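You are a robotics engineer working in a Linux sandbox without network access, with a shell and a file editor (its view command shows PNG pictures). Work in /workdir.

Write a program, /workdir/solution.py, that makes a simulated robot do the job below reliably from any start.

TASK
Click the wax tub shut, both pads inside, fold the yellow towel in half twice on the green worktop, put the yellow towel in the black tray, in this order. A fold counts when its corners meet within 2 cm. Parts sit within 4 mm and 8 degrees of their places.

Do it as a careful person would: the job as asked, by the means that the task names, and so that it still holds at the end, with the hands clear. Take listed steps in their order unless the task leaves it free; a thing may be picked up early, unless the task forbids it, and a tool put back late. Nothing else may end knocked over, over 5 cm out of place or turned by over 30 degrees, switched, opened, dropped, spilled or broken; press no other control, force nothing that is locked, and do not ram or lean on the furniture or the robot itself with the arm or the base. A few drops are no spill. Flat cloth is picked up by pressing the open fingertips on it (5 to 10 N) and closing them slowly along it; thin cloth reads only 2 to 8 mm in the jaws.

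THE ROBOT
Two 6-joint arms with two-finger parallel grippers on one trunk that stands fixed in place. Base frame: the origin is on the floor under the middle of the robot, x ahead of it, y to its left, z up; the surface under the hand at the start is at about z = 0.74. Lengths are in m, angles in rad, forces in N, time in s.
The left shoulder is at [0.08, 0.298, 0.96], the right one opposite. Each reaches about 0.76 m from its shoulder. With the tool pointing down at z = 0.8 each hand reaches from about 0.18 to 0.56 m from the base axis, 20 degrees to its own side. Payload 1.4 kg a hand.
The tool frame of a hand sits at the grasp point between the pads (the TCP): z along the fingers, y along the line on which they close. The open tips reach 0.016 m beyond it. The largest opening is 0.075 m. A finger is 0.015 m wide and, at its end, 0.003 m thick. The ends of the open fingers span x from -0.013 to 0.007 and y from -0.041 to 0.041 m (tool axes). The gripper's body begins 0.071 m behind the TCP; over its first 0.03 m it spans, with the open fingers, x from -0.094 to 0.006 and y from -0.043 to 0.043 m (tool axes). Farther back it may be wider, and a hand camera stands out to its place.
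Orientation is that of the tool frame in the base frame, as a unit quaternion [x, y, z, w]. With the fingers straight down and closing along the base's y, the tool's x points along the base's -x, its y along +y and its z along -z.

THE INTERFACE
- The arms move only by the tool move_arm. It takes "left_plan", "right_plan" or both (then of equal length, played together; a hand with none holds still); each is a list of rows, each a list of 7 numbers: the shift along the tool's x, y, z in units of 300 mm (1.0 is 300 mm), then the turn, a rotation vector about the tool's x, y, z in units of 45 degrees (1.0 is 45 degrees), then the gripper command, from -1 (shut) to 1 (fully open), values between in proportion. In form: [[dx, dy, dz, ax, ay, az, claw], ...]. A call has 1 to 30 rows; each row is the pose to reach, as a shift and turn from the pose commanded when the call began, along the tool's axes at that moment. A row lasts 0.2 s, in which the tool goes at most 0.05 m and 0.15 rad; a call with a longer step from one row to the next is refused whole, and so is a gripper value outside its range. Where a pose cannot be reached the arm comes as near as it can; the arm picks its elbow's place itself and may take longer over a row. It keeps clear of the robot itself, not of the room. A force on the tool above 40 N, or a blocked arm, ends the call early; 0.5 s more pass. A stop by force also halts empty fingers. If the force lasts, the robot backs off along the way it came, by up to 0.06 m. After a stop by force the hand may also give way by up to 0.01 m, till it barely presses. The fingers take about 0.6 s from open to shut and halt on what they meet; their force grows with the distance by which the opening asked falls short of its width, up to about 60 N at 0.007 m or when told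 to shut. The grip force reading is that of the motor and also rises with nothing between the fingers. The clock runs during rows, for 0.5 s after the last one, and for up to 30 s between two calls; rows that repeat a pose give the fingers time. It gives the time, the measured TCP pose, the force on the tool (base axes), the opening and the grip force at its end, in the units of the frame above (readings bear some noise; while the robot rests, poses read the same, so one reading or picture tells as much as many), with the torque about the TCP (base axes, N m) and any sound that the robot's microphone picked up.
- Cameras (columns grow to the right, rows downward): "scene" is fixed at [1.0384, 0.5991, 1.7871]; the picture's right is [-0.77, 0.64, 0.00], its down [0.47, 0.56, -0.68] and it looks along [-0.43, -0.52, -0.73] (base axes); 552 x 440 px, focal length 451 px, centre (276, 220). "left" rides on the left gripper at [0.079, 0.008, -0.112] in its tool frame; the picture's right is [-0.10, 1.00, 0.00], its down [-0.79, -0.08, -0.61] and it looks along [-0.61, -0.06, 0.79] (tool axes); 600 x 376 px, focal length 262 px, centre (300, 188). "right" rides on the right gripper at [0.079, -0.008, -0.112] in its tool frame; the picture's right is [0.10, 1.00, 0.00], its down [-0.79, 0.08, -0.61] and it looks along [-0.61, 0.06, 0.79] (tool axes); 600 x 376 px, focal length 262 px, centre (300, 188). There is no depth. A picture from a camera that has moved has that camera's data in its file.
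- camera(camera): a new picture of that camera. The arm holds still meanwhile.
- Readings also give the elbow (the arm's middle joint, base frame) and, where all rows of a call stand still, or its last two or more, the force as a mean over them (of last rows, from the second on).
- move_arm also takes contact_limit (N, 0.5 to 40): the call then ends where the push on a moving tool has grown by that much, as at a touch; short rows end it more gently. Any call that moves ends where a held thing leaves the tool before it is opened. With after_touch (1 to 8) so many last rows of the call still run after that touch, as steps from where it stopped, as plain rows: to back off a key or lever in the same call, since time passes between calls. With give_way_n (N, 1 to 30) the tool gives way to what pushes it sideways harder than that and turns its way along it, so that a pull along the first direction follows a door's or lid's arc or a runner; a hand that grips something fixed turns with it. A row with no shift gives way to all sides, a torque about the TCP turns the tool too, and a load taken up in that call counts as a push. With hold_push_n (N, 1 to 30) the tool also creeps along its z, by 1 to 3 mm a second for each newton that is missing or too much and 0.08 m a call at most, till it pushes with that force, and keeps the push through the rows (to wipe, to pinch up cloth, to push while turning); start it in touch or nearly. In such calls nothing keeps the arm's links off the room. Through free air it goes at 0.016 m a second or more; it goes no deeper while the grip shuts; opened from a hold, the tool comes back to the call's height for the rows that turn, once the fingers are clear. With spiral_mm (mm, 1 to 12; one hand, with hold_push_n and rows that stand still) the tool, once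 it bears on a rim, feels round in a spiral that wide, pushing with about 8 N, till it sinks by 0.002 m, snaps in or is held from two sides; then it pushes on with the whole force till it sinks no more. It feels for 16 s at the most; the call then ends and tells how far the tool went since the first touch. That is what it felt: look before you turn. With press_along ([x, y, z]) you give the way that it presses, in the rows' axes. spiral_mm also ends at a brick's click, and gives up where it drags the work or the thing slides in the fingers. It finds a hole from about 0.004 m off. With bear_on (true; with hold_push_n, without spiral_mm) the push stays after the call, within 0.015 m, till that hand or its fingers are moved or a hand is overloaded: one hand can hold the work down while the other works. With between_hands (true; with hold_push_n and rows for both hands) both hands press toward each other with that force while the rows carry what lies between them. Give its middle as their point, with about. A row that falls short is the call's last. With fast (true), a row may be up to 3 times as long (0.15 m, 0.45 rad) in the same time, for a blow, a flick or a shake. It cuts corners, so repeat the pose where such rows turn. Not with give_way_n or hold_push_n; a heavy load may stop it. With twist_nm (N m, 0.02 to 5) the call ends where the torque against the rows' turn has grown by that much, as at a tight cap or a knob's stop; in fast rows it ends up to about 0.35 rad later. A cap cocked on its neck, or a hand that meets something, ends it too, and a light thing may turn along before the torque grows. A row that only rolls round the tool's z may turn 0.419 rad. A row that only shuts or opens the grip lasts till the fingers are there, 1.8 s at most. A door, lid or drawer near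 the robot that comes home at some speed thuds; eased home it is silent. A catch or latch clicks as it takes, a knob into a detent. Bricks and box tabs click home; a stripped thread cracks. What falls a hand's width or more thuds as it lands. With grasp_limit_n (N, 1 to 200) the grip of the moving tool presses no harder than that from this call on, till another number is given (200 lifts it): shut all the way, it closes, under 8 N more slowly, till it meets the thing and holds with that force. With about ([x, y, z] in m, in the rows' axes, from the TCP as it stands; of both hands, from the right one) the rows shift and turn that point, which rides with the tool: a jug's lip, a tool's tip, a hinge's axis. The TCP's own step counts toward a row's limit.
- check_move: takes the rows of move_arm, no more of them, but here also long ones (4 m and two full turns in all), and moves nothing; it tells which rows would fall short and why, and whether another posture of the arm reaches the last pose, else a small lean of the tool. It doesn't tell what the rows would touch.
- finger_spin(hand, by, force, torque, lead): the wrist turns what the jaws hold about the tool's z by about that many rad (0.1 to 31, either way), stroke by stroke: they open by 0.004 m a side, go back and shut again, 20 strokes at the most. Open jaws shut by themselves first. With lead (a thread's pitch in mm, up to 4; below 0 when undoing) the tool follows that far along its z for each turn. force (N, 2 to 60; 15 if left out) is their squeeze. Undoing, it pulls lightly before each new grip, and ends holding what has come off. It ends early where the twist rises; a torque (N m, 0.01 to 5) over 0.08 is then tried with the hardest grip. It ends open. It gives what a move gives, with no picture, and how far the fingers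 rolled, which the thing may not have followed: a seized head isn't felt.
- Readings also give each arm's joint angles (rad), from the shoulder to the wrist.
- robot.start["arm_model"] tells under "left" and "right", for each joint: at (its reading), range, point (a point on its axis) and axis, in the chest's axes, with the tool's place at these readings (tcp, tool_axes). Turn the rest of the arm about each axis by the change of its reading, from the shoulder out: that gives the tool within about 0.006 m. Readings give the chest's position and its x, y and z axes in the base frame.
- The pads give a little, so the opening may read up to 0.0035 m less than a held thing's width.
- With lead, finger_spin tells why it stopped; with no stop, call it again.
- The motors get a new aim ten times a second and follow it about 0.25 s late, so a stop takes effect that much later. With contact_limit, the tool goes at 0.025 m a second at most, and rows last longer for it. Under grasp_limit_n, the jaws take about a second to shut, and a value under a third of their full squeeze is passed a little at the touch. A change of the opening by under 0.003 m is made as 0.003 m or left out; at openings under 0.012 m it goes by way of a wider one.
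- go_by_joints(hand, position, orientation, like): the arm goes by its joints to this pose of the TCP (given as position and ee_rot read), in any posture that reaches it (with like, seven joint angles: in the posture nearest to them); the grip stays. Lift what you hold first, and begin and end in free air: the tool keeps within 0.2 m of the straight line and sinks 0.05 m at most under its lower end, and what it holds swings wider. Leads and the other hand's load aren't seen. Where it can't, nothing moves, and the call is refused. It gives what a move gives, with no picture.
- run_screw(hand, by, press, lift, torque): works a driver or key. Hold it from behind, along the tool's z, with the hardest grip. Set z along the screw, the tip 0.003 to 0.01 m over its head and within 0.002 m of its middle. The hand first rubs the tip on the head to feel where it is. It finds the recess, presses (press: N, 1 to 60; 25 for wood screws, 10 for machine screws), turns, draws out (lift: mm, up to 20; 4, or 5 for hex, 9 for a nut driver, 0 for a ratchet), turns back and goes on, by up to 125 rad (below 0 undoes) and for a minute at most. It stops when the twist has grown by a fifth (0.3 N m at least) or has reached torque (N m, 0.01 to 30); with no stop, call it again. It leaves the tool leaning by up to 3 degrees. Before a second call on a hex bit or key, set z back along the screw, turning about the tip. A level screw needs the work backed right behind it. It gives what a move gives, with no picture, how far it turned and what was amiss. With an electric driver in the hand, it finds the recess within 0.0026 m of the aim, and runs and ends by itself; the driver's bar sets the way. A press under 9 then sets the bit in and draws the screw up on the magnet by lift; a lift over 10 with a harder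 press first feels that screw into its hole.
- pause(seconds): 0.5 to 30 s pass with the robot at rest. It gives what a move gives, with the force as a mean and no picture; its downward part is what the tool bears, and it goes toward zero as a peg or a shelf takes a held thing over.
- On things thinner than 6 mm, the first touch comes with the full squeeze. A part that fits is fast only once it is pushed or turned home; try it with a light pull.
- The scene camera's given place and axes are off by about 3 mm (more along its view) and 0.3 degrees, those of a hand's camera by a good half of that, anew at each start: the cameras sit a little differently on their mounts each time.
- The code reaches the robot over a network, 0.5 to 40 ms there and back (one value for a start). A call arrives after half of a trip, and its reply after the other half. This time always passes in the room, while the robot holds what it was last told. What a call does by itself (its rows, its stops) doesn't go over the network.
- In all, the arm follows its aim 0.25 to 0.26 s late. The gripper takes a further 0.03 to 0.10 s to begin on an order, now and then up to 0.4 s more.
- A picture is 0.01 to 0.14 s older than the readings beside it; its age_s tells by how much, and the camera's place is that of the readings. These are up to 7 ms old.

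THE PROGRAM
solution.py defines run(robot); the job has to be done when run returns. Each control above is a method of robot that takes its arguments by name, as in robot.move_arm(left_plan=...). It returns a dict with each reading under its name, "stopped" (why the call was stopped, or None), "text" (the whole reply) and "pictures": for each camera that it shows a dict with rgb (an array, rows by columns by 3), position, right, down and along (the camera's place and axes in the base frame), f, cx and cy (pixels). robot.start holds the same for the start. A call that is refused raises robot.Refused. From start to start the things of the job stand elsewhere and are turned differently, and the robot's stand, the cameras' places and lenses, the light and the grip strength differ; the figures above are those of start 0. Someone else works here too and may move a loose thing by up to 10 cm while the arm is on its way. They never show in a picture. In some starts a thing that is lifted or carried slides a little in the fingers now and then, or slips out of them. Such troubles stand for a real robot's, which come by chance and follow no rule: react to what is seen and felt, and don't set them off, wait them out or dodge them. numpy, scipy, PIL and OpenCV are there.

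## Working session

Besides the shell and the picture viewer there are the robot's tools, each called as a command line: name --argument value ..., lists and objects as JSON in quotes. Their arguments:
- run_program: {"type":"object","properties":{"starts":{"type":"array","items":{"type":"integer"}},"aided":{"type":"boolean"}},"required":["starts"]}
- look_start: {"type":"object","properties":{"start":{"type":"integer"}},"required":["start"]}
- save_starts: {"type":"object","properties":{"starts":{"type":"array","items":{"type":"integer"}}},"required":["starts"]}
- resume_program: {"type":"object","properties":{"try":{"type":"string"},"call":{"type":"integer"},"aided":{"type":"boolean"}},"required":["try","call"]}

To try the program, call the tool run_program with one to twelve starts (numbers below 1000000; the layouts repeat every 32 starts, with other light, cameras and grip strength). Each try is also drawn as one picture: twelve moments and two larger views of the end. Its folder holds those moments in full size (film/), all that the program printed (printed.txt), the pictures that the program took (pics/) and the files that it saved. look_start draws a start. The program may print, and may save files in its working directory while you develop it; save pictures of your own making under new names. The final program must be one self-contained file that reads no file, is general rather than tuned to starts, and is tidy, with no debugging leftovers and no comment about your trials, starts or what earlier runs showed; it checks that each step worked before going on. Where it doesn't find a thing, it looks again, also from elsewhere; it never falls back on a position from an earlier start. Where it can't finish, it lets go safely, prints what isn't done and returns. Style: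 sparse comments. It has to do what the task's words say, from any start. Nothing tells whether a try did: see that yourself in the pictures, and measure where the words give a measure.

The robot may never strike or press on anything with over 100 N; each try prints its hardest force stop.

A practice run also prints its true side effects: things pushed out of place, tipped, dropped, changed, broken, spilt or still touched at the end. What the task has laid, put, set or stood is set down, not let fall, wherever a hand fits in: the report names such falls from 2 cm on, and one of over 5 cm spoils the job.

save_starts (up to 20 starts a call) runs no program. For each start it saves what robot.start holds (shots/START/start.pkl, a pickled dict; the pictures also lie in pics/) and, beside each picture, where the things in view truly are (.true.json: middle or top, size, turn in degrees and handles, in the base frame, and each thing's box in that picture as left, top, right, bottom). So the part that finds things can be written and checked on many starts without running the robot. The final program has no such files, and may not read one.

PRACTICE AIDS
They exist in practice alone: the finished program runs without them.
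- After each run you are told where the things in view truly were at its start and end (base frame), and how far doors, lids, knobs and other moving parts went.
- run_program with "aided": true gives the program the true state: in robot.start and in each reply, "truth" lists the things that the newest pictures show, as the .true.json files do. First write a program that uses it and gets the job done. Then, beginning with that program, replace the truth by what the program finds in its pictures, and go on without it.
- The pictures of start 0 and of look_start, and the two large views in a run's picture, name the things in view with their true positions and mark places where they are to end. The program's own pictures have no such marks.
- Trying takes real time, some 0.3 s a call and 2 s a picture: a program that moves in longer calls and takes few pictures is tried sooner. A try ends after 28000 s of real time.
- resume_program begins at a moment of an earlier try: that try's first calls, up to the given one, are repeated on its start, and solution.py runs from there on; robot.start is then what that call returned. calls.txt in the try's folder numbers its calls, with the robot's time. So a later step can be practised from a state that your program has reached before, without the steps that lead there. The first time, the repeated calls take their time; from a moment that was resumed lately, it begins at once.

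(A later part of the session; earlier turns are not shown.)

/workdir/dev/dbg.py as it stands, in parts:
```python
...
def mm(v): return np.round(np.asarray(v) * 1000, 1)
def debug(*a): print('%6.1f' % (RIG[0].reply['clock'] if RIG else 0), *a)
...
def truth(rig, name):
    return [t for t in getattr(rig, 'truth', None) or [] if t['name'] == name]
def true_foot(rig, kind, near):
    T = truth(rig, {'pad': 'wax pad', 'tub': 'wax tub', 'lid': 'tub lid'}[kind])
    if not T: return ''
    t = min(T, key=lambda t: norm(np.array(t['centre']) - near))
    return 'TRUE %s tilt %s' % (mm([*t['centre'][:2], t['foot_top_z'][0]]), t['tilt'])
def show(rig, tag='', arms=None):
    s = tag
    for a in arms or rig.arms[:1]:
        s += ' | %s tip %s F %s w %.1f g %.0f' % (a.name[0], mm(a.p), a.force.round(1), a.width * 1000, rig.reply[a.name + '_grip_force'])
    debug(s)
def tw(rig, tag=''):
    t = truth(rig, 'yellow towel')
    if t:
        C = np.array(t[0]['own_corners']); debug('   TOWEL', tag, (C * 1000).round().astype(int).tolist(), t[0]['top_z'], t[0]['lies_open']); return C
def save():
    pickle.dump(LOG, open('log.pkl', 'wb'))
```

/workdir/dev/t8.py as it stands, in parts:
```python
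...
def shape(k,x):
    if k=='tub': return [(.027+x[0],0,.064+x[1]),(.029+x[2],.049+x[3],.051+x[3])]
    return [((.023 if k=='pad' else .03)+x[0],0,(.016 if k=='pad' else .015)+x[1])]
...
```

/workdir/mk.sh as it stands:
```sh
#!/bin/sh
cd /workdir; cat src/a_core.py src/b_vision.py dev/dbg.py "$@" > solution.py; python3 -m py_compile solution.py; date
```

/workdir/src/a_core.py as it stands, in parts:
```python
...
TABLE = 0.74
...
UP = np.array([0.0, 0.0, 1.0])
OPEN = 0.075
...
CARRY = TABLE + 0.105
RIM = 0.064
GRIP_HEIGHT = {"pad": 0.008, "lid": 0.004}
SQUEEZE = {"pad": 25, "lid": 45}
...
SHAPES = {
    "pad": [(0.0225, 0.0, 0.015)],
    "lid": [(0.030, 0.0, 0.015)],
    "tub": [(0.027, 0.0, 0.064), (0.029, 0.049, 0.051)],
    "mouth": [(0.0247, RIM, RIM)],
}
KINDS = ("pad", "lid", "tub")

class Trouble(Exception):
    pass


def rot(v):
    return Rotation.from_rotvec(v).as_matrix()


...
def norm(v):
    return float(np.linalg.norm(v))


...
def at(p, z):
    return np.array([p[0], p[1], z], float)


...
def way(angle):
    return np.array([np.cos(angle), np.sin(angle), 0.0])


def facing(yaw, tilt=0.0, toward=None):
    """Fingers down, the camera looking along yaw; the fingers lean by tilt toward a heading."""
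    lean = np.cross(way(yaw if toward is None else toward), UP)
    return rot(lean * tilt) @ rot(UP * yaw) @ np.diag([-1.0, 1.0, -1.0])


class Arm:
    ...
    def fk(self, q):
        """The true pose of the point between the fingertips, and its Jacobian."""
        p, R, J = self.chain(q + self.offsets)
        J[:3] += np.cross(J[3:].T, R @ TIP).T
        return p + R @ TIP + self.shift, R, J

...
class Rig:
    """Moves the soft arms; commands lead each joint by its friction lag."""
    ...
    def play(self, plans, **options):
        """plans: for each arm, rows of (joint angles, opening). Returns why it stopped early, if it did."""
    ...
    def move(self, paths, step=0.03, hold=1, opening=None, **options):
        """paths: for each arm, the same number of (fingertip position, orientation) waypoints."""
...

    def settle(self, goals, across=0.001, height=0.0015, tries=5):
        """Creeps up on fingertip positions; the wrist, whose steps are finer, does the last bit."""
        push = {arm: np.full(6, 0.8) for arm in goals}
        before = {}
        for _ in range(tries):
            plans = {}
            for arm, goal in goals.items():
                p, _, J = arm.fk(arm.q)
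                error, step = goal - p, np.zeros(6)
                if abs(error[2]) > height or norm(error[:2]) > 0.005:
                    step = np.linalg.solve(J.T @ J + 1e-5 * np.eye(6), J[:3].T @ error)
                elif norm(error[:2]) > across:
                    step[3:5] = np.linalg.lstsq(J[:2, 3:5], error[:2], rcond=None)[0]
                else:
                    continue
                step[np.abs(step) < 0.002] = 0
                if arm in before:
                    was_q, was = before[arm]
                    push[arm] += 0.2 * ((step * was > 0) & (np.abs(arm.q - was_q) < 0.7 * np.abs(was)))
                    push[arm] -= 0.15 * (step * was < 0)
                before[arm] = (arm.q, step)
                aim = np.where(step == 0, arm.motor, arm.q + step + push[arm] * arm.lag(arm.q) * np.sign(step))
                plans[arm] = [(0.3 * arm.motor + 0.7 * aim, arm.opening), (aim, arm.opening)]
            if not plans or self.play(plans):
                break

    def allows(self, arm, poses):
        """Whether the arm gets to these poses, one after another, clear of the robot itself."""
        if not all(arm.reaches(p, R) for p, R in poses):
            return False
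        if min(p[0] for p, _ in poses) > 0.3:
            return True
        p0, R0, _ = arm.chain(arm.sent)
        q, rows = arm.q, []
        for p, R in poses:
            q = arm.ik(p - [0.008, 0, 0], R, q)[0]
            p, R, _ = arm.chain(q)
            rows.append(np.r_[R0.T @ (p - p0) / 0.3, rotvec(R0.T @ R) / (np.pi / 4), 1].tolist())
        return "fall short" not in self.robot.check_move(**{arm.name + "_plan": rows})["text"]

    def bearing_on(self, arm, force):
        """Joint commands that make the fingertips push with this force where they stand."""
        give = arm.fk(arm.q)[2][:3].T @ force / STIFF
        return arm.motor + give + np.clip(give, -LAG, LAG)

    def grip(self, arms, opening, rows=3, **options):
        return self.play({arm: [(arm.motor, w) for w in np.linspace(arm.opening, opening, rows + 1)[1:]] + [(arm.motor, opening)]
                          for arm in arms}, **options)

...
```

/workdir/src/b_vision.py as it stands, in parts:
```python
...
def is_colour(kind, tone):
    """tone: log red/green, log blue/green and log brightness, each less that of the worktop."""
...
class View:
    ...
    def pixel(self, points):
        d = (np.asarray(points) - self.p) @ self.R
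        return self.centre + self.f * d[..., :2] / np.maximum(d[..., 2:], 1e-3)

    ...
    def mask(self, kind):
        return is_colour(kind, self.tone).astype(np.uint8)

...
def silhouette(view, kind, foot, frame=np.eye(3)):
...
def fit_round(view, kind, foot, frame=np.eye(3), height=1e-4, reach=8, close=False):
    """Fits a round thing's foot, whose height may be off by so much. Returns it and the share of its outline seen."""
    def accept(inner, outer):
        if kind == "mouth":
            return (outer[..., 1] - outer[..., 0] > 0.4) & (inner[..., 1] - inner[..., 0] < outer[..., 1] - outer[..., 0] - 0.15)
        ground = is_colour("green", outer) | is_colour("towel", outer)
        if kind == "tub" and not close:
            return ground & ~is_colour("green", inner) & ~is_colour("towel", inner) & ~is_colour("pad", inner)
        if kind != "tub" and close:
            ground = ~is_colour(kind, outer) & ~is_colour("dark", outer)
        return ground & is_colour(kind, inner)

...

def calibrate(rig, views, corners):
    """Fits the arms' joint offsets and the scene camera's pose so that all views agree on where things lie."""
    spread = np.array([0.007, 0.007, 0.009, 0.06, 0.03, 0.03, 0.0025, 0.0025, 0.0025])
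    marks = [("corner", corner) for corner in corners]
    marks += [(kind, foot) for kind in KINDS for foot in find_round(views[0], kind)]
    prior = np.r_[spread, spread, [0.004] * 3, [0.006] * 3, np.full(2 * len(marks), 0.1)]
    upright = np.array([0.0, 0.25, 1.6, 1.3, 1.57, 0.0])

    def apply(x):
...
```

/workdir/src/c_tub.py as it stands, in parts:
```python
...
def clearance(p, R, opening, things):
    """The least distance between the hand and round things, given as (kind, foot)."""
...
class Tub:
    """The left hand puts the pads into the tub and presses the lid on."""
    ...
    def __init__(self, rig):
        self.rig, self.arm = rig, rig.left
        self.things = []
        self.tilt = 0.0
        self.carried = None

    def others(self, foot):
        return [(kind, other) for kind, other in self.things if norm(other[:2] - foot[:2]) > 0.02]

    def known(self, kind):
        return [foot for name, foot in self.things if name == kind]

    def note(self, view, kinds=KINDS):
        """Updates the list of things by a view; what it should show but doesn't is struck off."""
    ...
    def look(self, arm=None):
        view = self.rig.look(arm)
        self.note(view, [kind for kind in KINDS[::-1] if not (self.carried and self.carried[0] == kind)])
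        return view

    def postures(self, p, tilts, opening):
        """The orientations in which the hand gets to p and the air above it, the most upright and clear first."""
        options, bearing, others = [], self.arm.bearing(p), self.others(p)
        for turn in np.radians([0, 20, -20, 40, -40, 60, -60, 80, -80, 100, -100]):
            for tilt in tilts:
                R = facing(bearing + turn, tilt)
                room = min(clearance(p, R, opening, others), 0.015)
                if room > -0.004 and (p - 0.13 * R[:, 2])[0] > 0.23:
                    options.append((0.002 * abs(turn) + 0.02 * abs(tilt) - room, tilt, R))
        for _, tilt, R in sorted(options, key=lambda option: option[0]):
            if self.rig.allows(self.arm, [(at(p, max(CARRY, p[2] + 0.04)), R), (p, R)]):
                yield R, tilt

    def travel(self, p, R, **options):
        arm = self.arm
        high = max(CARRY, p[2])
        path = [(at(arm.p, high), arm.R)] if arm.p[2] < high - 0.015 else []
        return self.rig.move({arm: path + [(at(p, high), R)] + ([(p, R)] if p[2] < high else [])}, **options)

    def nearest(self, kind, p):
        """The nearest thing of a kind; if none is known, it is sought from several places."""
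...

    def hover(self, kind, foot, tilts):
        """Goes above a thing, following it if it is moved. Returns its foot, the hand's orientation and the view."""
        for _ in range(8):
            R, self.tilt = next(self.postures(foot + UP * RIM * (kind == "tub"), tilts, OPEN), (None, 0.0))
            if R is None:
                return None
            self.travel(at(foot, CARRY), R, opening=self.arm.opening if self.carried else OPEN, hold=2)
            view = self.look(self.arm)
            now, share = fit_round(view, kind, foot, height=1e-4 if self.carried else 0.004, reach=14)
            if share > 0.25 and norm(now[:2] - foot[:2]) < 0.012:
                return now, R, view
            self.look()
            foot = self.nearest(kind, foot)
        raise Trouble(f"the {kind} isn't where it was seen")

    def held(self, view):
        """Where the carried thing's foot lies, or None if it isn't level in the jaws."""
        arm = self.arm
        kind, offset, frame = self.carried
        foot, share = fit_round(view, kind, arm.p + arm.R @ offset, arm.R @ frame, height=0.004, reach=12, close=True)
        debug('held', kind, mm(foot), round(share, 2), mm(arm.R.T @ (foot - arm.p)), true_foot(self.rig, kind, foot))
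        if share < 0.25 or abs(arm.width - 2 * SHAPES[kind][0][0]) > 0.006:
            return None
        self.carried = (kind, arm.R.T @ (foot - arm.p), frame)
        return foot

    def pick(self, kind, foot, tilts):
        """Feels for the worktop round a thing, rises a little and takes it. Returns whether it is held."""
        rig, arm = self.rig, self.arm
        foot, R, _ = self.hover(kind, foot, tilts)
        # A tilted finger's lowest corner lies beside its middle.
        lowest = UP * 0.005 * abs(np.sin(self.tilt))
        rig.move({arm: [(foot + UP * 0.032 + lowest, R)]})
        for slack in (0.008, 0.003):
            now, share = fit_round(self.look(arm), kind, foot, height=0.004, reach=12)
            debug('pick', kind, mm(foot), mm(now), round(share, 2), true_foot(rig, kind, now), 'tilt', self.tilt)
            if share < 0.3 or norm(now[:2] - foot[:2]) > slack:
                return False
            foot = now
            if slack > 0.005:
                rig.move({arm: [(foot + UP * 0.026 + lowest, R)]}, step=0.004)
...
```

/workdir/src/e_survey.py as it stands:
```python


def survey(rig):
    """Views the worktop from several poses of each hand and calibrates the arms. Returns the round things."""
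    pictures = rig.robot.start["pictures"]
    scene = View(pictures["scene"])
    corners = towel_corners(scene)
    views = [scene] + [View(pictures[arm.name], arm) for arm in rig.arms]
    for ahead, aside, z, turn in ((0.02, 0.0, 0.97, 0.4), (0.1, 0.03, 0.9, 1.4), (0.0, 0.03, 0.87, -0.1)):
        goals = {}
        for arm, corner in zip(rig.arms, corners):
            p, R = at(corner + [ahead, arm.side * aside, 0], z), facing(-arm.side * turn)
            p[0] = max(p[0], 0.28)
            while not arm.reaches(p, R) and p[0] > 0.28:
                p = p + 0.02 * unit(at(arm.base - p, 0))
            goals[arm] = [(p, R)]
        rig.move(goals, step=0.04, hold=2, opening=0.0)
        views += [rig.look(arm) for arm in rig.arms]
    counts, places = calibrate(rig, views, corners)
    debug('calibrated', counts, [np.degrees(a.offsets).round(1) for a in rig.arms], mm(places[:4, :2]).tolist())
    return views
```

View /workdir/dev/v.png

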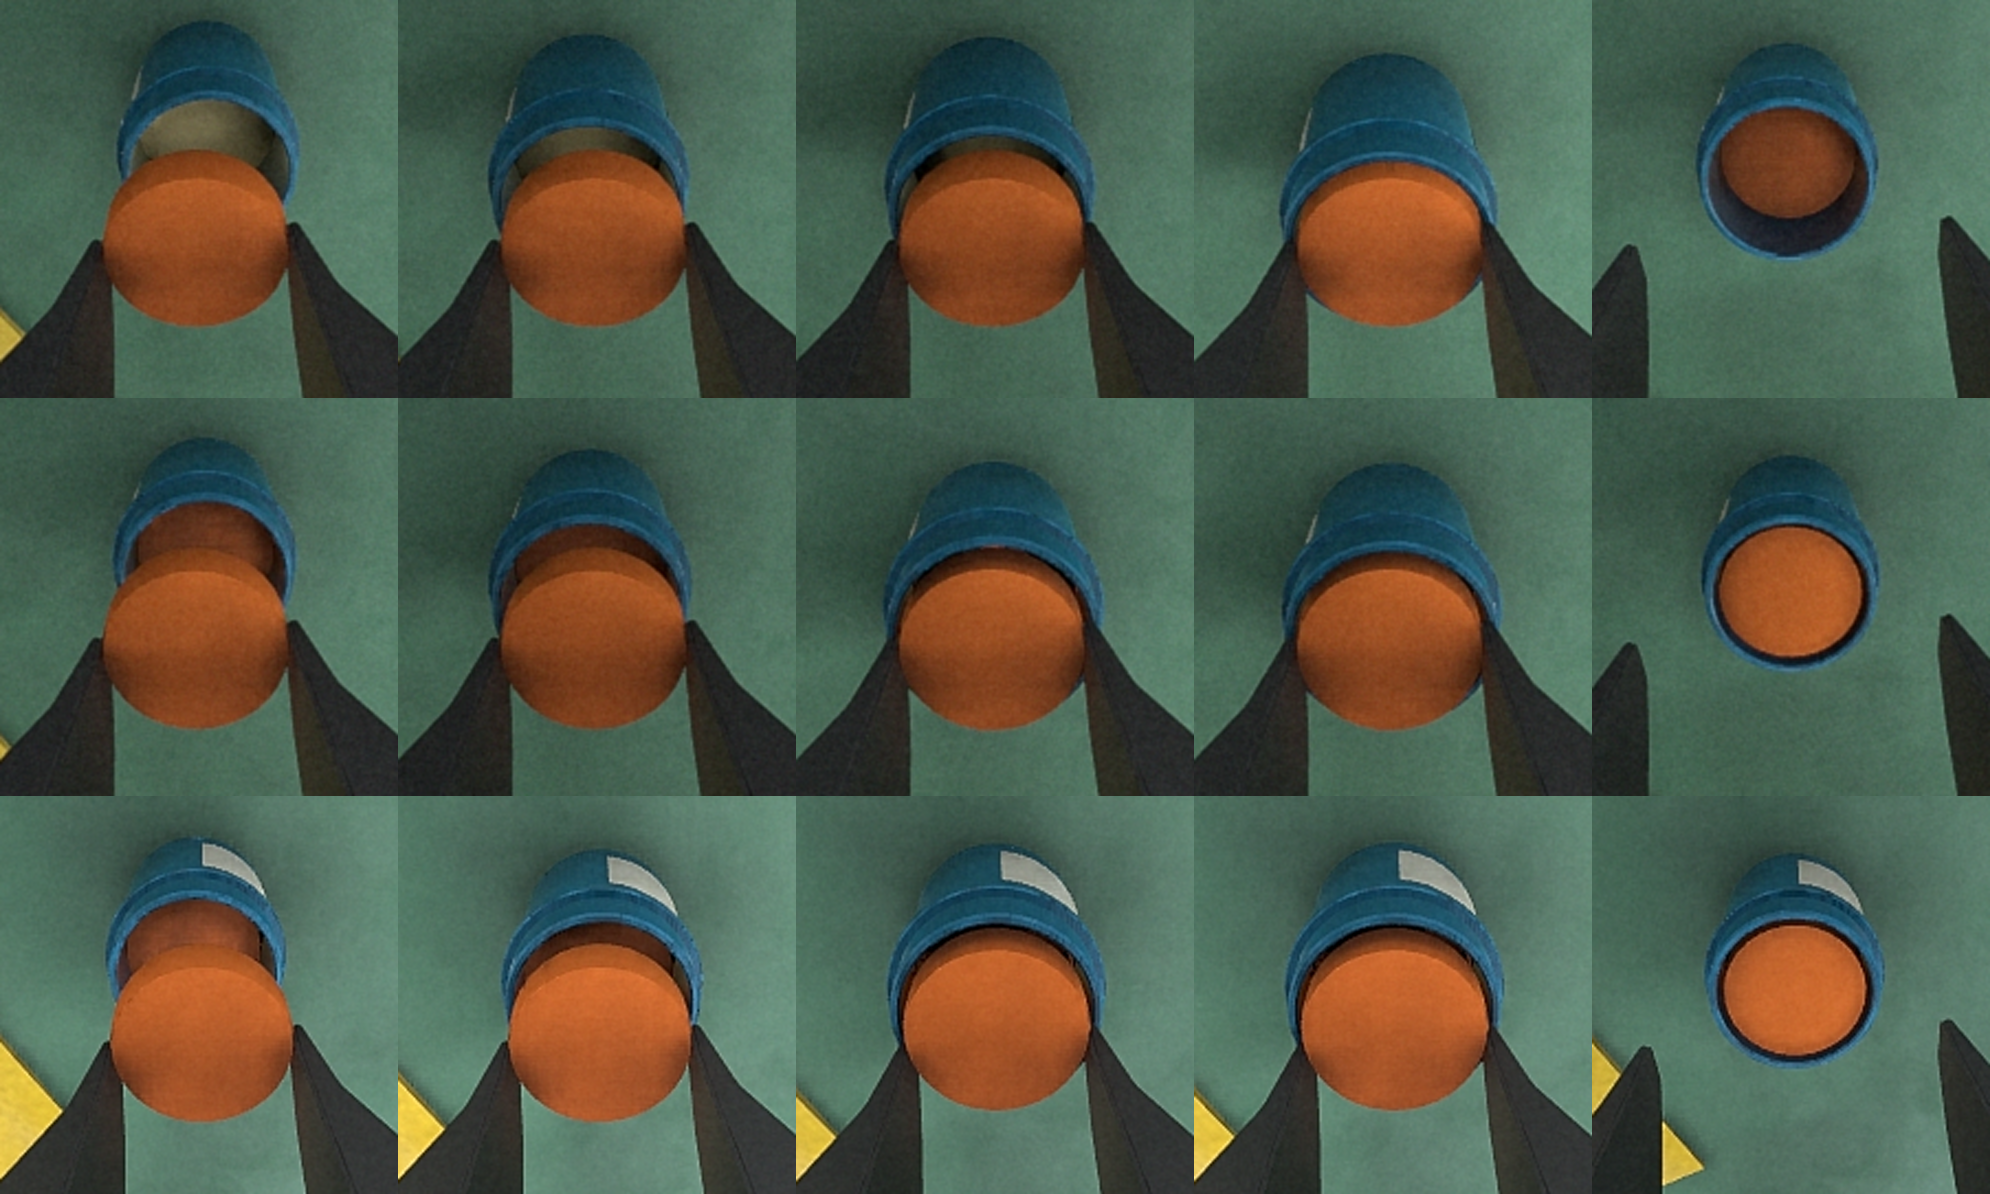

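```bash
cd /workdir && python3 - <<'EOF'
s=open('src/a_core.py').read()
i=s.index('    def settle(self'); j=s.index('    def allows(self')
s=s[:i]+'''    def creep(self, steps, push=1.0):
        """Turns single joints slowly by small steps; the others rest in their friction."""
        plans = {}
        for arm, step in steps.items():
            lag = np.sign(step) * arm.lag(arm.q) * (push[arm] if isinstance(push, dict) else push)
            step = np.where(step == 0, 0, arm.q + step - arm.motor)
            rows = 2 + int(max(np.abs(steps[a]).max() for a in steps) / 0.01)
            plans[arm] = [(arm.motor + 0.7 * lag + t * (step + 0.3 * lag), arm.opening) for t in np.linspace(0, 1, rows)]
        return self.play(plans)

    def settle(self, goals, across=0.001, height=0.002, tries=5):
        """Creeps up on fingertip positions: the shoulder sets the height, the wrist the rest; the elbow is too jerky."""
        push = {arm: np.full(6, 0.85) for arm in goals}
        before = {}
        for _ in range(tries):
            steps = {}
            for arm, goal in goals.items():
                p, _, J = arm.fk(arm.q)
                error, step = goal - p, np.zeros(6)
                if abs(error[2]) > height:
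                    step[[1, 3, 4]] = np.linalg.lstsq(J[:3, [1, 3, 4]], error, rcond=0.02)[0]
                elif norm(error[:2]) > across:
                    step[3:5] = np.linalg.lstsq(J[:2, 3:5], error[:2], rcond=0.02)[0]
                step[np.abs(step) < 0.0015] = 0
                if not step.any():
                    continue
                if arm in before:
                    was_q, was = before[arm]
                    push[arm] += 0.2 * ((step * was > 0) & (np.abs(arm.q - was_q) < 0.7 * np.abs(was)))
                    push[arm] -= 0.15 * (step * was < 0)
                steps[arm] = np.clip(step, -0.08, 0.08)
                before[arm] = (arm.q, steps[arm])
            if not steps or self.creep(steps, push):
                break

'''+s[j:]
s=s.replace('''class Trouble(Exception):
    pass
''','''class Trouble(Exception):
    """The job can't be finished."""


class Again(Exception):
    """A step failed and is worth another try."""
''')
s=s.replace('GRIP_HEIGHT = {"pad": 0.008, "lid": 0.004}','GRIP_HEIGHT = {"pad": 0.007, "lid": 0.0045}')
open('src/a_core.py','w').write(s)

s=open('src/b_vision.py').read()
s=s.replace('''            ground = ~is_colour(kind, outer) & ~is_colour("dark", outer)
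''','''            ground = (~is_colour(kind, outer) | (outer[..., 2] < inner[..., 2] - 0.2)) & ~is_colour("dark", outer)
''')
s=s.replace('''def calibrate(rig''','''def filling(view, tub):
    """The height of the topmost pad's face in the open tub (0 without one), and how well a level pad fits the view."""
    v, u = np.nonzero(silhouette(view, "mouth", tub))
    orange = view.mask("pad")[v, u] > 0
    fits = [(1 - orange.mean(), 0.0)]
    for z in np.arange(0.037, 0.071, 0.002):
        places = view.place(np.c_[u, v], tub[2] + z)[:, :2] - tub[:2]
        for shift in [np.zeros(2)] + [0.0017 * way(a)[:2] for a in np.arange(8) * np.pi / 4]:
            fits.append((np.mean((np.linalg.norm(places - shift, axis=1) < 0.0228) == orange), z))
    return max(fits)[::-1]


def calibrate(rig''')
open('src/b_vision.py','w').write(s)

s=open('src/c_tub.py').read()
i=s.index('    def hover(self')
s=s[:i]+'''    def hover(self, kind, foot, tilts):
        """Goes above a thing, following it if it is moved. Returns its foot, the hand's orientation and the view."""
        rig, arm = self.rig, self.arm
        for _ in range(8):
            R, self.tilt = next(self.postures(foot + UP * RIM * (kind == "tub"), tilts), (None, self.tilt))
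            if R is None:
                raise Again(f"the {kind} is out of reach")
            p = at(foot, CARRY)
            if self.carried:
                # The camera has to see past what is carried.
                behind = p - np.cross(R[:, 1], UP) * max(0.01 + 0.09 * self.tilt, 0)
                p = behind if rig.allows(arm, [(behind, R)]) else p
            self.travel(p, R, opening=arm.opening if self.carried else OPEN, hold=2)
            view = self.look(arm)
            if self.carried:
                self.held(view)
            now, share = fit_round(view, kind, foot, height=1e-4 if self.carried else 0.004, reach=14)
            if share > 0.25 and norm(now[:2] - foot[:2]) < 0.012:
                return now, R, view
            self.look()
            foot = at(self.nearest(kind, foot), foot[2])
        raise Again(f"the {kind} isn't where it was seen")

    def held(self, view):
        """Where the carried thing's foot lies; it may have slid in the jaws."""
        arm = self.arm
        kind, offset, frame = self.carried
        if abs(arm.width - 2 * SHAPES[kind][0][0]) < 0.005:
            for reach in (4, 14):
                foot, share = fit_round(view, kind, arm.p + arm.R @ offset, arm.R @ frame, 0.004, reach, close=True)
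                debug('held', kind, mm(foot), round(share, 2), mm(arm.R.T @ (foot - arm.p)), true_foot(self.rig, kind, foot))
                if share > 0.62:
                    self.carried = (kind, arm.R.T @ (foot - arm.p), frame)
                    return foot
        raise Again(f"the {kind} has slipped")

    def pick(self, kind, foot, tilts):
        """Feels for the worktop round a thing, rises a little and takes it."""
        rig, arm = self.rig, self.arm
        foot, R, _ = self.hover(kind, foot, tilts)
        # A tilted finger's lowest corner lies beside its middle.
        lowest = UP * 0.005 * abs(np.sin(self.tilt))
        for height, step, slack in ((0.036, 0.03, 0.009), (0.026, 0.004, 0.003)):
            if clearance(foot, R, OPEN, self.others(foot)) < -0.006:
                raise Again("something is in the way")
            rig.move({arm: [(foot + UP * height + lowest, R)]}, step=step)
            now, share = fit_round(self.look(arm), kind, foot, height=0.004, reach=12)
            debug('pick', kind, mm(foot), mm(now), round(share, 2), true_foot(rig, kind, now), 'tilt', self.tilt)
            if share < 0.3 or norm(now[:2] - foot[:2]) > slack:
                raise Again(f"the {kind} has moved")
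            foot = now
        rig.move({arm: [(foot - UP * 0.004 + lowest, R)]}, step=0.008)
        floor = arm.p[2] - lowest[2]
        show(rig, 'floor %.1f' % mm(floor - foot[2]))
        if floor > foot[2] + 0.012:
            raise Again("a finger has landed on something")
        floor = min(floor, foot[2] + 0.007)
        grasp = at(foot, floor + GRIP_HEIGHT[kind]) + lowest * (kind == "lid")
        rig.move({arm: [(grasp, R)]}, step=0.004)
        rig.settle({arm: grasp}, across=0.002, height=0.0018)
        show(rig, 'settled %s' % mm(arm.p - grasp))
        self.carried = (kind, arm.R.T @ (at(foot, foot[2]) - arm.p), arm.R.T)
        rig.grip([arm], 0.0, grasp_limit_n=SQUEEZE[kind])
        self.things = self.others(foot)
        rig.move({arm: [(arm.p + UP * 0.025, R)]}, step=0.012)
        self.held(rig.look(arm))

    def let_go(self, opening=OPEN):
        self.rig.grip([self.arm], opening, rows=1)
        self.carried = None
        self.rig.move({self.arm: [(at(self.arm.p, max(CARRY, self.arm.p[2] + 0.03)), self.arm.R)]}, step=0.015)

    def set_down(self):
        """Puts what the hand still holds on a bare place that it can reach at any tilt."""
        rig, arm = self.rig, self.arm
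        if not self.carried or arm.width < 0.01:
            return self.let_go()
        scene = self.look()
        green = scene.mask("green")
        ring = np.array([way(a) * r for a in np.arange(12) * np.pi / 6 for r in (0.015, 0.045)])
        places = [np.array([x, y, TABLE]) for x in np.arange(0.3, 0.53, 0.025) for y in np.arange(0.1, 0.56, 0.025)]
        for place in sorted(places, key=lambda p: norm(p[:2] - (0.38, 0.33))):
            u, v = np.clip(scene.pixel(place + ring).round().astype(int), 0, np.array(green.shape[::-1]) - 1).T
            if green[v, u].all() and all(norm(place - foot) > 0.085 for _, foot in self.things):
                R = next(self.postures(place, [self.tilt]), (None,))[0]
                if R is not None:
                    self.travel(place + UP * 0.03, R)
                    rig.move({arm: [(place, R)]}, step=0.006)
                    self.things.append((self.carried[0], place))
                    return self.let_go()
        raise Trouble("there is no bare place to set a thing down")

    def fetch(self, kind):
        """Takes a thing at a tilt that the hand can also keep above the tub; if there is none, it is moved first."""
        mouth = self.nearest("tub", self.arm.p) + UP * RIM
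        foot = self.nearest(kind, mouth)
        tried = set()
        for _, tilt in self.postures(foot, self.TILTS):
            if tilt not in tried and any(self.postures(mouth, [tilt])):
                return self.pick(kind, foot, [tilt])
            tried.add(tilt)
        self.pick(kind, foot, self.TILTS)
        raise Again(f"the {kind} needs another grip")

    def inspect(self):
        """Looks into the tub with the empty hand, and presses a cocked pad down. Returns the number of pads in it."""
        rig, arm = self.rig, self.arm
        for _ in range(3):
            tub, R, view = self.hover("tub", self.nearest("tub", arm.p), self.TILTS)
            tub, share = fit_round(view, "mouth", tub, height=0.004, reach=5)
            top, fit = filling(view, tub)
            debug('inspect', mm(tub), round(share, 2), true_foot(rig, 'tub', tub), mm(top), round(fit, 2), [t['foot_top_z'] + [t['tilt']] for t in truth(rig, 'wax pad')])
            self.level = tub[2]
            if share > 0.7 and fit > 0.85 and top < 0.068:
                return int(top > 0.03) + int(top > 0.053)
            rig.move({arm: [(tub + UP * (RIM + 0.025), R)]}, opening=0.0, hold=3)
            rig.move({arm: [(tub + UP * (RIM - 0.008), R)]}, step=0.006)
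            self.let_go(0.0)
        raise Trouble("a pad is stuck in the tub's mouth")

    def enter(self, depth):
        """Lowers the carried thing onto the tub, to a depth below the rim. Returns how deep it has got."""
        rig, arm = self.rig, self.arm
        for _ in range(5):
            tub, R, view = self.hover("tub", at(self.nearest("tub", arm.p), self.level), [self.tilt])
            mouth, share = fit_round(view, "mouth", tub, reach=5)
            debug('align', mm(tub), mm(mouth), round(share, 2), true_foot(rig, 'tub', tub))
            mouth = (mouth if share > 0.25 else tub) + UP * RIM
            above = mouth + UP * 0.016 - R @ self.carried[1]
            rig.move({arm: [(above + UP * 0.008, R), (above, R)]}, step=0.012)
            view = rig.look(arm)
            self.held(view)
            now, share = fit_round(view, "tub", tub, reach=6)
            debug('align2', mm(now), round(share, 2), true_foot(rig, 'tub', tub), 'bare', bare_share(view, tub, self))
            if share > 0.2 and norm(now - tub) < 0.004:
                mouth += now - tub
                break
            if bare_share(view, tub, self) < 0.03:
                break
            self.look(arm)
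        else:
            raise Again("the tub keeps moving")
        rig.settle({arm: mouth + UP * 0.006 - arm.R @ self.carried[1]}, across=0.003, height=0.0025)
        for _ in range(2):
            # The shoulder alone does the lowering, on an arc that is aimed at the mouth.
            arc = arm.fk(arm.q)[2][:3, 1]
            gap = (arm.p + arm.R @ self.carried[1] - mouth)[2]
            rig.settle({arm: mouth + arc * gap / arc[2] - arm.R @ self.carried[1]}, across=0.0005, height=0.01, tries=3)
        debug('align3', mm(self.held(rig.look(arm)) - mouth), true_foot(rig, 'tub', tub))
        rig.creep({arm: np.eye(6)[1] * (gap + 0.003) / -arc[2]})
        debug('align4', mm(self.held(rig.look(arm)) - mouth), true_foot(rig, 'tub', tub))
        rig.settle({arm: mouth - UP * depth - arm.R @ self.carried[1]}, across=0.002, height=0.002, tries=3)
        show(rig, 'entered'); debug(true_foot(rig, 'tub', tub))
        return (mouth - self.held(rig.look(arm)))[2]

    def insert_pad(self):
        for _ in range(3):
            if self.enter(0.006) > 0.0015:
                return self.let_go(0.056)
        raise Again("the pad doesn't go in")

    def cap(self):
        """Seats the lid and presses harder and harder till it snaps."""
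        rig, arm = self.rig, self.arm
        for _ in range(3):
            if self.enter(0.01) > 0.005:
                rig.heard = ""
                for force in (8, 14, 20, 26, 32):
                    rig.play({arm: [(rig.bearing_on(arm, -force * UP), 0.0)] * 2})
                    show(rig, 'press %d' % force)
                    if "snap" in rig.heard or "click" in rig.heard:
                        rig.play({arm: [(arm.motor, 0.0)] * 2})
                        return self.let_go()
        raise Again("the lid doesn't snap on")

    def is_shut(self):
        view = self.rig.look(self.arm)
        tub = at(self.known("tub")[0], self.level)
        lid, share = fit_round(view, "lid", tub + UP * 0.052, height=0.004, reach=12, close=True)
        debug('shut', mm(lid - tub), share, true_foot(self.rig, 'lid', tub), true_foot(self.rig, 'tub', tub))
        return share > 0.6 and abs(lid[2] - tub[2] - 0.052) < 0.006

    def close(self):
        why = ""
        for _ in range(14):
            try:
                if self.inspect() < 2:
                    self.fetch("pad")
                    self.insert_pad()
                else:
                    self.fetch("lid")
                    self.cap()
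                    if not self.is_shut():
                        raise Trouble("the lid doesn't sit on the tub")
                    return
            except Again as again:
                why = str(again)
                debug('AGAIN', why)
                self.set_down()
                self.look()
        raise Trouble(why)


def bare_share(view, tub, self):
    return float((view.mask("green") | view.mask("towel"))[silhouette(view, "tub", tub) > 0].mean())
'''
s=s.replace('def postures(self, p, tilts, opening):','def postures(self, p, tilts):').replace('clearance(p, R, opening, others)','clearance(p, R, OPEN, others)')
s=s.replace('''        self.tilt = 0.0
''','''        self.tilt = 0.0
        self.level = TABLE
''')
open('src/c_tub.py','w').write(s)
EOF
cat > dev/e7.py <<'EOF'
def run(robot):
    rig = Rig(robot)
    try:
        views = survey(rig); tw(rig)
        tub = Tub(rig)
        for v in views:
            if v.arm is not rig.right: tub.note(v, KINDS[::-1])
        debug(tub.things)
        rig.move({rig.right: [(np.array([0.3, -0.3, 0.9]), facing(0))]})
        tub.close()
    finally:
        save()
EOF
./mk.sh src/c_tub.py src/e_survey.py dev/e7.py
```

```text
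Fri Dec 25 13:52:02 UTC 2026
```

run_program --starts '[0,6,10,26]' --aided true

```text
start 0: the program ran to its end; ended at 109 s after 107 calls; force stops 0; side effects: none; picture: runs/013_start0/film.png
truly, at the start (base frame, m): wax tub middle [0.521, 0.421, 0.772], turned -122.0 degrees; wax pad middle [0.546, 0.19, 0.748], turned -23.0 degrees; wax pad middle [0.328, 0.356, 0.748], turned 1.0 degrees; tub lid middle [0.442, 0.222, 0.747], turned 128.0 degrees; yellow towel middle [0.498, -0.047, 0.744], its own corners [[0.304, 0.104, 0.744], [0.338, -0.238, 0.743], [0.693, -0.206, 0.745], [0.656, 0.147, 0.744]], 97% lying open; green worktop top [0.602, -0.05, 0.74], turned -90.0 degrees; black tray top [0.46, -0.4, 0.744], turned -90.0 degrees
truly, at the end (base frame, m): wax tub middle [0.52, 0.42, 0.772], turned -121.0 degrees; tub lid middle [0.52, 0.42, 0.799], turned -146.0 degrees; yellow towel middle [0.498, -0.047, 0.744], its own corners [[0.304, 0.104, 0.744], [0.338, -0.238, 0.743], [0.693, -0.206, 0.745], [0.656, 0.147, 0.744]], 97% lying open; green worktop top [0.602, -0.05, 0.74], turned -90.0 degrees; black tray top [0.46, -0.4, 0.744], turned -90.0 degrees; black tray middle [0.46, -0.4, 0.76], turned -90.0 degrees
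831.1] 0.87 [ 2.2 -1.8 10.2] TRUE [489. 417. 833.] tilt 1
  62.8 align [523.6 418.4 737.9] [523.6 418.4 737.9] 0.0 TRUE [521. 420. 740.] tilt 0
  64.3 held pad [520.8 417.5 815.6] 0.84 [ 2.1 -1.7 10.2] TRUE [517. 417. 817.] tilt 1
  64.3 align2 [523.5 421.2 738. ] 0.6 TRUE [521. 420. 740.] tilt 0 bare 0.04947883963330403
  68.6 held pad [524.7 421.6 806.1] 0.84 [ 2.2 -1.7 10.6] TRUE [521. 420. 807.] tilt 1
  68.6 align3 [1.2 0.4 4.2] TRUE [521. 420. 740.] tilt 0
  69.7 held pad [520.3 420.7 799.8] 0.79 [ 3.9 -1.5  9.3] TRUE [519. 420. 799.] tilt 1
  69.7 align4 [-3.2 -0.5 -2.2] TRUE [520. 420. 740.] tilt 0
  73.1 entered | l tip [522.2 422.5 808.3] F [-1.9 -0.1  3.8] w 44.4 g 22
  73.1 TRUE [520. 420. 740.] tilt 0
  73.1 held pad [522.7 420.9 796.9] 0.78 [ 1.7 -1.9 11.2] TRUE [519. 420. 799.] tilt 1
  76.5 inspect [522.6 420.7 738.2] 0.98 TRUE [520. 420. 740.] tilt 0 63.0 0.97 [[0.785, 0.801, 0], [0.769, 0.785, 0]]
  80.6 pick lid [440.9 224.3 737.2] [442.5 221.3 738.1] 1.0 TRUE [442. 222. 740.] tilt 0 tilt 0.0
  82.0 pick lid [442.5 221.3 738.1] [441.  222.5 738.2] 1.0 TRUE [442. 222. 740.] tilt 0 tilt 0.0
  83.5 floor 5.3 | l tip [435.3 221.6 743.5] F [-0.3 -1.4  8.7] w 74.8 g 0
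  85.6 settled [-0.4 -0.6 -0.1] | l tip [440.5 221.9 747.9] F [ 3.2 -0.4 -2.2] w 75.1 g 0
  88.6 held lid [438.6 220.2 760.7] 0.9 [ 0.9 -2.   9.7] TRUE [441. 221. 763.] tilt 0
  92.8 held lid [512.8 414.8 834.4] 0.88 [ 1.3 -0.7  9.5] TRUE [511. 414. 836.] tilt 1
  92.8 align [523.1 422.  738.2] [520.6 419.1 738.2] 0.2 TRUE [520. 420. 740.] tilt 0
  94.2 held lid [519.6 422.8 813.9] 0.88 [ 1.1 -0.8  9.9] TRUE [518. 421. 815.] tilt 1
  94.2 align2 [522.8 422.2 738.2] 0.35 TRUE [520. 420. 740.] tilt 0 bare 0.02635531885839137
 100.5 held lid [524.1 423.  806.7] 0.89 [ 1.2 -0.7  9.6] TRUE [523. 421. 809.] tilt 1
 100.5 align3 [1.3 0.8 4.4] TRUE [520. 420. 740.] tilt 0
 101.6 held lid [521.6 422.2 800.9] 0.86 [ 1.2 -0.6  9.6] TRUE [520. 420. 802.] tilt 1
 101.6 align4 [-1.2  0.  -1.3] TRUE [520. 420. 740.] tilt 0
 103.7 entered | l tip [521.  423.2 801.4] F [-4.4 -0.8  2.3] w 58.6 g 41
 103.7 TRUE [520. 420. 740.] tilt 0
 103.7 held lid [521.2 421.8 792. ] 0.87 [ 1.1 -0.7  9.4] TRUE [520. 420. 792.] tilt 2
 104.6 press 8 | l tip [520.1 423.4 799.6] F [-1.9 -1.3  7.7] w 58.6 g 42
 105.5 TEXT ['heard: snap']
 105.5 press 14 | l tip [519.4 423.2 796.9] F [ 4.4  1.6 17.3] w 58.6 g 42
 109.1 shut [-3.1 -0.2 51.7] 0.9613949230108312 TRUE [520. 420. 792.] tilt 0 TRUE [520. 420. 740.] tilt 0

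start 6: the program crashed; ended at 124 s after 109 calls; force stops 0; side effects: none; picture: runs/013_start6/film.png
truly, at the start (base frame, m): wax tub middle [0.393, 0.368, 0.772], turned -162.0 degrees; wax pad middle [0.691, 0.274, 0.748], turned 167.0 degrees; wax pad middle [0.41, 0.271, 0.748], turned 81.0 degrees; tub lid middle [0.443, 0.183, 0.747], turned 58.0 degrees; yellow towel middle [0.58, -0.044, 0.744], its own corners [[0.381, 0.1, 0.744], [0.426, -0.24, 0.743], [0.781, -0.196, 0.745], [0.731, 0.156, 0.744]], 98% lying open; green worktop top [0.652, -0.05, 0.74], turned -90.0 degrees; black tray top [0.51, -0.4, 0.744], turned -90.0 degrees
truly, at the end (base frame, m): wax tub middle [0.393, 0.368, 0.772], turned -162.0 degrees; wax pad middle [0.73, 0.334, 0.748], turned 166.0 degrees; wax pad middle [0.394, 0.369, 0.777], turned 138.0 degrees; tub lid middle [0.443, 0.183, 0.747], turned 58.0 degrees; yellow towel middle [0.58, -0.044, 0.744], its own corners [[0.381, 0.1, 0.744], [0.426, -0.24, 0.743], [0.781, -0.196, 0.745], [0.731, 0.156, 0.744]], 98% lying open; green worktop top [0.652, -0.05, 0.74], turned -90.0 degrees; black tray top [0.51, -0.4, 0.744], turned -90.0 degrees; black tray middle [0.51, -0.4, 0.76], turned -90.0 degrees
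.99 TRUE [393. 368. 740.] tilt 0 49.0 0.94 [[0.74, 0.756, 0], [0.769, 0.785, 0]]
  51.2 pick pad [687.9 279.2 740.7] [687.9 279.2 740.7] 0.0 TRUE [725. 326. 740.] tilt 0 tilt 0.6981317007977318
  51.2 AGAIN the pad has moved
  57.1 inspect [387.8 371.1 738.8] 0.99 TRUE [393. 368. 740.] tilt 0 49.0 0.94 [[0.74, 0.756, 0], [0.769, 0.785, 0]]
  57.1 AGAIN the pad is out of reach
  62.7 inspect [388.9 371.3 740. ] 0.98 TRUE [393. 368. 740.] tilt 0 49.0 0.94 [[0.74, 0.756, 0], [0.769, 0.785, 0]]
  62.7 AGAIN the pad is out of reach
  68.2 inspect [389.  371.7 739.7] 0.99 TRUE [393. 368. 740.] tilt 0 49.0 0.94 [[0.74, 0.756, 0], [0.769, 0.785, 0]]
  68.2 AGAIN the pad is out of reach
  73.9 inspect [388.5 371.4 740. ] 0.99 TRUE [393. 368. 740.] tilt 0 49.0 0.94 [[0.74, 0.756, 0], [0.769, 0.785, 0]]
  73.9 AGAIN the pad is out of reach
  79.6 inspect [388.7 371.4 739.9] 0.99 TRUE [393. 368. 740.] tilt 0 49.0 0.94 [[0.74, 0.756, 0], [0.769, 0.785, 0]]
  79.6 AGAIN the pad is out of reach
  85.3 inspect [388.4 371.3 740. ] 0.99 TRUE [393. 368. 740.] tilt 0 49.0 0.94 [[0.74, 0.756, 0], [0.769, 0.785, 0]]
  85.3 AGAIN the pad is out of reach
  91.0 inspect [388.5 371.7 740. ] 1.0 TRUE [393. 368. 740.] tilt 0 49.0 0.94 [[0.74, 0.756, 0], [0.769, 0.785, 0]]
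  91.0 AGAIN the pad is out of reach
  96.7 inspect [388.3 371.7 739.8] 1.0 TRUE [393. 368. 740.] tilt 0 49.0 0.94 [[0.74, 0.756, 0], [0.769, 0.785, 0]]
  96.7 AGAIN the pad is out of reach
 102.5 inspect [388.4 371.7 740.2] 1.0 TRUE [393. 368. 740.] tilt 0 49.0 0.94 [[0.74, 0.756, 0], [0.769, 0.785, 0]]
 102.5 AGAIN the pad is out of reach
 108.2 inspect [388.5 371.7 739.9] 0.99 TRUE [393. 368. 740.] tilt 0 49.0 0.94 [[0.74, 0.756, 0], [0.769, 0.785, 0]]
 108.2 AGAIN the pad is out of reach
 113.8 inspect [388.6 371.7 740. ] 1.0 TRUE [393. 368. 740.] tilt 0 49.0 0.94 [[0.74, 0.756, 0], [0.769, 0.785, 0]]
 113.8 AGAIN the pad is out of reach
 119.5 inspect [388.6 372.1 740.1] 0.99 TRUE [393. 368. 740.] tilt 0 49.0 0.94 [[0.74, 0.756, 0], [0.769, 0.785, 0]]
 119.5 AGAIN the pad is out of reach
Traceback (most recent call last):
  File "solution.py", line 967, in run
    tub.close()
    ~~~~~~~~~^^
  File "solution.py", line 932, in close
    raise Trouble(why)
<run_path>.Trouble: the pad is out of reach

start 10: the program ran to its end; ended at 130 s after 152 calls; force stops 0; side effects: none; picture: runs/013_start10/film.png
truly, at the start (base frame, m): wax tub middle [0.26, 0.135, 0.772], turned 89.0 degrees; wax pad middle [0.366, 0.168, 0.748], turned 50.0 degrees; wax pad middle [0.507, 0.201, 0.748], turned -69.0 degrees; tub lid middle [0.209, 0.361, 0.747], turned -91.0 degrees; yellow towel middle [0.499, -0.065, 0.744], its own corners [[0.315, 0.097, 0.744], [0.327, -0.246, 0.743], [0.684, -0.236, 0.745], [0.669, 0.119, 0.744]], 98% lying open; green worktop top [0.502, -0.1, 0.74], turned -90.0 degrees; black tray top [0.36, -0.45, 0.744], turned -90.0 degrees; black tray middle [0.36, -0.45, 0.76], turned -90.0 degrees
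truly, at the end (base frame, m): wax tub middle [0.258, 0.137, 0.772], turned 89.0 degrees; tub lid middle [0.258, 0.137, 0.799], turned -135.0 degrees; yellow towel middle [0.499, -0.065, 0.744], its own corners [[0.315, 0.097, 0.744], [0.327, -0.246, 0.743], [0.684, -0.236, 0.745], [0.669, 0.119, 0.744]], 98% lying open; green worktop top [0.502, -0.1, 0.74], turned -90.0 degrees; black tray top [0.36, -0.45, 0.744], turned -90.0 degrees; black tray middle [0.36, -0.45, 0.76], turned -90.0 degrees
 135.9 739.2] 0.44 TRUE [260. 135. 740.] tilt 0
  85.8 held pad [259.8 135.8 817.1] 0.75 [0.2 1.  8.2] TRUE [261. 135. 816.] tilt 1
  85.8 align2 [259.4 136.2 739.2] 0.63 TRUE [260. 135. 740.] tilt 0 bare 0.01522424907420107
  89.4 held pad [262.  133.9 809.5] 0.76 [0.7 1.  8. ] TRUE [263. 133. 808.] tilt 1
  89.4 align3 [ 2.4 -2.4  6.3] TRUE [260. 135. 740.] tilt 0
  91.0 held pad [257.6 137.6 800.9] 0.9 [0.6 1.  7.9] TRUE [259. 136. 799.] tilt 3
  91.0 align4 [-2.   1.4 -2.3] TRUE [260. 135. 740.] tilt 0
  92.1 entered | l tip [258.1 135.9 807. ] F [-1.7  1.5  3.2] w 44.6 g 22
  92.1 TRUE [260. 135. 740.] tilt 0
  92.1 held pad [258.1 137.  798.6] 0.83 [0.3 0.8 8.4] TRUE [259. 136. 797.] tilt 3
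  95.5 inspect [259.1 135.7 738.5] 0.99 TRUE [260. 135. 740.] tilt 0 65.0 0.97 [[0.769, 0.785, 0], [0.785, 0.801, 0]]
  99.5 pick lid [205.7 366.  737.2] [206.1 366.1 739.2] 0.7 TRUE [209. 361. 740.] tilt 0 tilt -0.17453292519943295
 101.0 pick lid [206.1 366.1 739.2] [205.8 365.8 739.6] 0.71 TRUE [209. 361. 740.] tilt 0 tilt -0.17453292519943295
 102.6 floor 3.0 | l tip [202.5 364.2 743.5] F [ 1.8 -1.8 13.5] w 74.2 g 0
 104.6 settled [ 2.   0.2 -1.6] | l tip [207.8 366.  746.3] F [ 0.7 -0.3 -0.4] w 74.5 g 0
 107.7 held lid [207.7 367.3 762.9] 0.9 [0.9 0.7 7.5] TRUE [211. 362. 764.] tilt 0
 110.8 held lid [252.1 142.2 837.6] 0.88 [1.5 0.8 7.5] TRUE [254. 140. 837.] tilt 1
 112.0 held lid [250.9 133.7 838. ] 0.9 [1.4 0.5 7.9] TRUE [253. 132. 838.] tilt 1
 112.0 align [257.8 137.3 738.5] [254.7 136.2 738.5] 0.21 TRUE [260. 135. 740.] tilt 0
 113.4 held lid [257.  138.6 818.1] 0.91 [1.4 0.9 7.8] TRUE [259. 137. 818.] tilt 1
 113.4 align2 [257.4 136.5 738.5] 0.27 TRUE [260. 135. 740.] tilt 0 bare 0.016826545054253815
 120.7 held lid [260.3 133.8 809.2] 0.92 [1.6 0.5 7.8] TRUE [263. 133. 809.] tilt 1
 120.7 align3 [ 2.8 -2.6  6.7] TRUE [260. 135. 740.] tilt 0
 122.2 held lid [255.8 137.9 799.9] 0.92 [1.2 0.6 8.2] TRUE [258. 137. 799.] tilt 2
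 122.2 align4 [-1.7  1.4 -2.6] TRUE [258. 137. 740.] tilt 0
 124.5 entered | l tip [258.  135.3 801.2] F [-1.8  1.5  2. ] w 58.3 g 41
 124.5 TRUE [258. 137. 740.] tilt 0
 124.5 held lid [255.8 137.8 793.4] 0.93 [1.6 0.6 8.3] TRUE [259. 136. 793.] tilt 3
 125.4 press 8 | l tip [257.9 135.3 799.2] F [ 1.1 -1.6  8.3] w 58.3 g 41
 126.3 TEXT ['heard: snap']
 126.3 press 14 | l tip [257.7 135.5 797.4] F [ 1.9 -0.8 13.3] w 58.3 g 40
 129.7 shut [ 3.8  6.4 53. ] 0.9784490309540259 TRUE [258. 137. 792.] tilt 0 TRUE [258. 137. 740.] tilt 0

start 26: the program ran to its end; ended at 110 s after 109 calls; force stops 0; side effects: none; picture: runs/013_start26/film.png
truly, at the start (base frame, m): wax tub middle [0.566, 0.531, 0.772], turned 18.0 degrees; wax pad middle [0.428, 0.481, 0.748], turned -167.0 degrees; wax pad middle [0.462, 0.326, 0.748], turned 41.0 degrees; tub lid middle [0.33, 0.576, 0.747], turned -132.0 degrees; yellow towel middle [0.452, 0.058, 0.744], its own corners [[0.254, 0.202, 0.744], [0.298, -0.138, 0.743], [0.652, -0.095, 0.745], [0.604, 0.258, 0.744]], 98% lying open; green worktop top [0.552, 0.05, 0.74], turned -90.0 degrees; black tray top [0.41, -0.3, 0.744], turned -90.0 degrees; black tray middle [0.41, -0.3, 0.76], turned -90.0 degrees
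truly, at the end (base frame, m): wax tub middle [0.565, 0.531, 0.772], turned 18.0 degrees; tub lid middle [0.565, 0.531, 0.799], turned -154.0 degrees; yellow towel middle [0.452, 0.058, 0.744], its own corners [[0.254, 0.202, 0.744], [0.298, -0.138, 0.743], [0.652, -0.095, 0.745], [0.604, 0.258, 0.744]], 98% lying open; green worktop top [0.552, 0.05, 0.74], turned -90.0 degrees; black tray top [0.41, -0.3, 0.744], turned -90.0 degrees; black tray middle [0.41, -0.3, 0.76], turned -90.0 degrees
[3.6 1.5 8.5] TRUE [462. 328. 764.] tilt 3
  61.6 held pad [522.8 522.  832.2] 0.67 [3.6 1.1 7.7] TRUE [520. 519. 831.] tilt 3
  61.6 align [567.1 533.9 739.5] [567.1 533.9 739.5] 0.0 TRUE [564. 530. 740.] tilt 0
  63.4 held pad [566.8 531.9 810.1] 0.76 [3.  1.7 8.8] TRUE [563. 527. 810.] tilt 3
  63.4 align2 [567.4 534.4 739.6] 0.71 TRUE [564. 530. 740.] tilt 0 bare 0.02147145619212374
  69.3 held pad [569.9 534.4 812.7] 0.78 [3.1 1.4 8.7] TRUE [565. 529. 811.] tilt 3
  69.3 align3 [2.4 0.  9.1] TRUE [564. 530. 740.] tilt 0
  70.6 held pad [566.  532.9 802.5] 0.75 [3.3 1.7 8.3] TRUE [562. 528. 802.] tilt 3
  70.6 align4 [-1.4 -1.4 -1. ] TRUE [564. 530. 740.] tilt 0
  73.8 entered | l tip [568.3 532.2 807.5] F [-2.5 -1.6  6. ] w 44.9 g 23
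  73.8 TRUE [564. 530. 740.] tilt 0
  73.8 held pad [567.2 533.9 798.3] 0.84 [3.2 1.9 8.6] TRUE [564. 529. 799.] tilt 3
  77.5 inspect [568.1 534.2 739.2] 0.95 TRUE [564. 530. 740.] tilt 0 63.0 0.96 [[0.769, 0.785, 0], [0.785, 0.801, 0]]
  82.2 pick lid [331.6 581.  738.7] [331.1 581.4 739.7] 1.0 TRUE [330. 576. 740.] tilt 0 tilt 0.3490658503988659
  83.5 pick lid [331.1 581.4 739.7] [330.6 580.9 739.7] 1.01 TRUE [330. 576. 740.] tilt 0 tilt 0.3490658503988659
  85.1 floor 3.7 | l tip [324.7 577.2 745.2] F [-2.4 -0.6 11.2] w 74.9 g 0
  86.4 settled [-1.  -0.2 -0.6] | l tip [329.6 580.7 749. ] F [ 1.1  1.1 -2.4] w 74.9 g 0
  89.2 held lid [328.3 581.5 765. ] 0.92 [2.7 1.4 8.8] TRUE [327. 576. 765.] tilt 0
  92.3 held lid [532.5 516.  832.1] 0.96 [3.4 1.2 8.5] TRUE [529. 512. 832.] tilt 1
  92.3 align [567.3 533.8 739.2] [567.3 533.8 739.2] 0.0 TRUE [564. 530. 740.] tilt 0
  94.1 held lid [565.2 533.7 815.8] 0.92 [3.3 1.2 8.3] TRUE [561. 530. 816.] tilt 0
  94.1 align2 [568.1 533.6 739.2] 0.62 TRUE [564. 530. 740.] tilt 0 bare 0.02166103127641589
 101.9 held lid [570.6 534.7 813.7] 0.94 [3.2 1.2 8.7] TRUE [566. 530. 813.] tilt 0
 101.9 align3 [ 2.5  1.1 10.5] TRUE [564. 530. 740.] tilt 0
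 103.2 held lid [564.9 532.  803.8] 0.94 [3.2 1.  8.3] TRUE [561. 528. 804.] tilt 1
 103.2 align4 [-3.2 -1.6  0.6] TRUE [564. 530. 740.] tilt 0
 105.7 entered | l tip [569.5 533.4 801.9] F [-1.5 -0.6  1.7] w 58.1 g 46
 105.7 TRUE [565. 531. 740.] tilt 0
 105.7 held lid [569.1 534.4 792.8] 0.94 [3.  1.1 8.6] TRUE [565. 531. 793.] tilt 0
 106.6 TEXT ['heard: snap']
 106.6 press 8 | l tip [569.4 533.9 797.9] F [ 2.9  1.4 12.7] w 58.1 g 45
 110.2 shut [ 2.6  1.5 51.7] 1.0096959089193005 TRUE [565. 531. 792.] tilt 0 TRUE [565. 531. 740.] tilt 0
```

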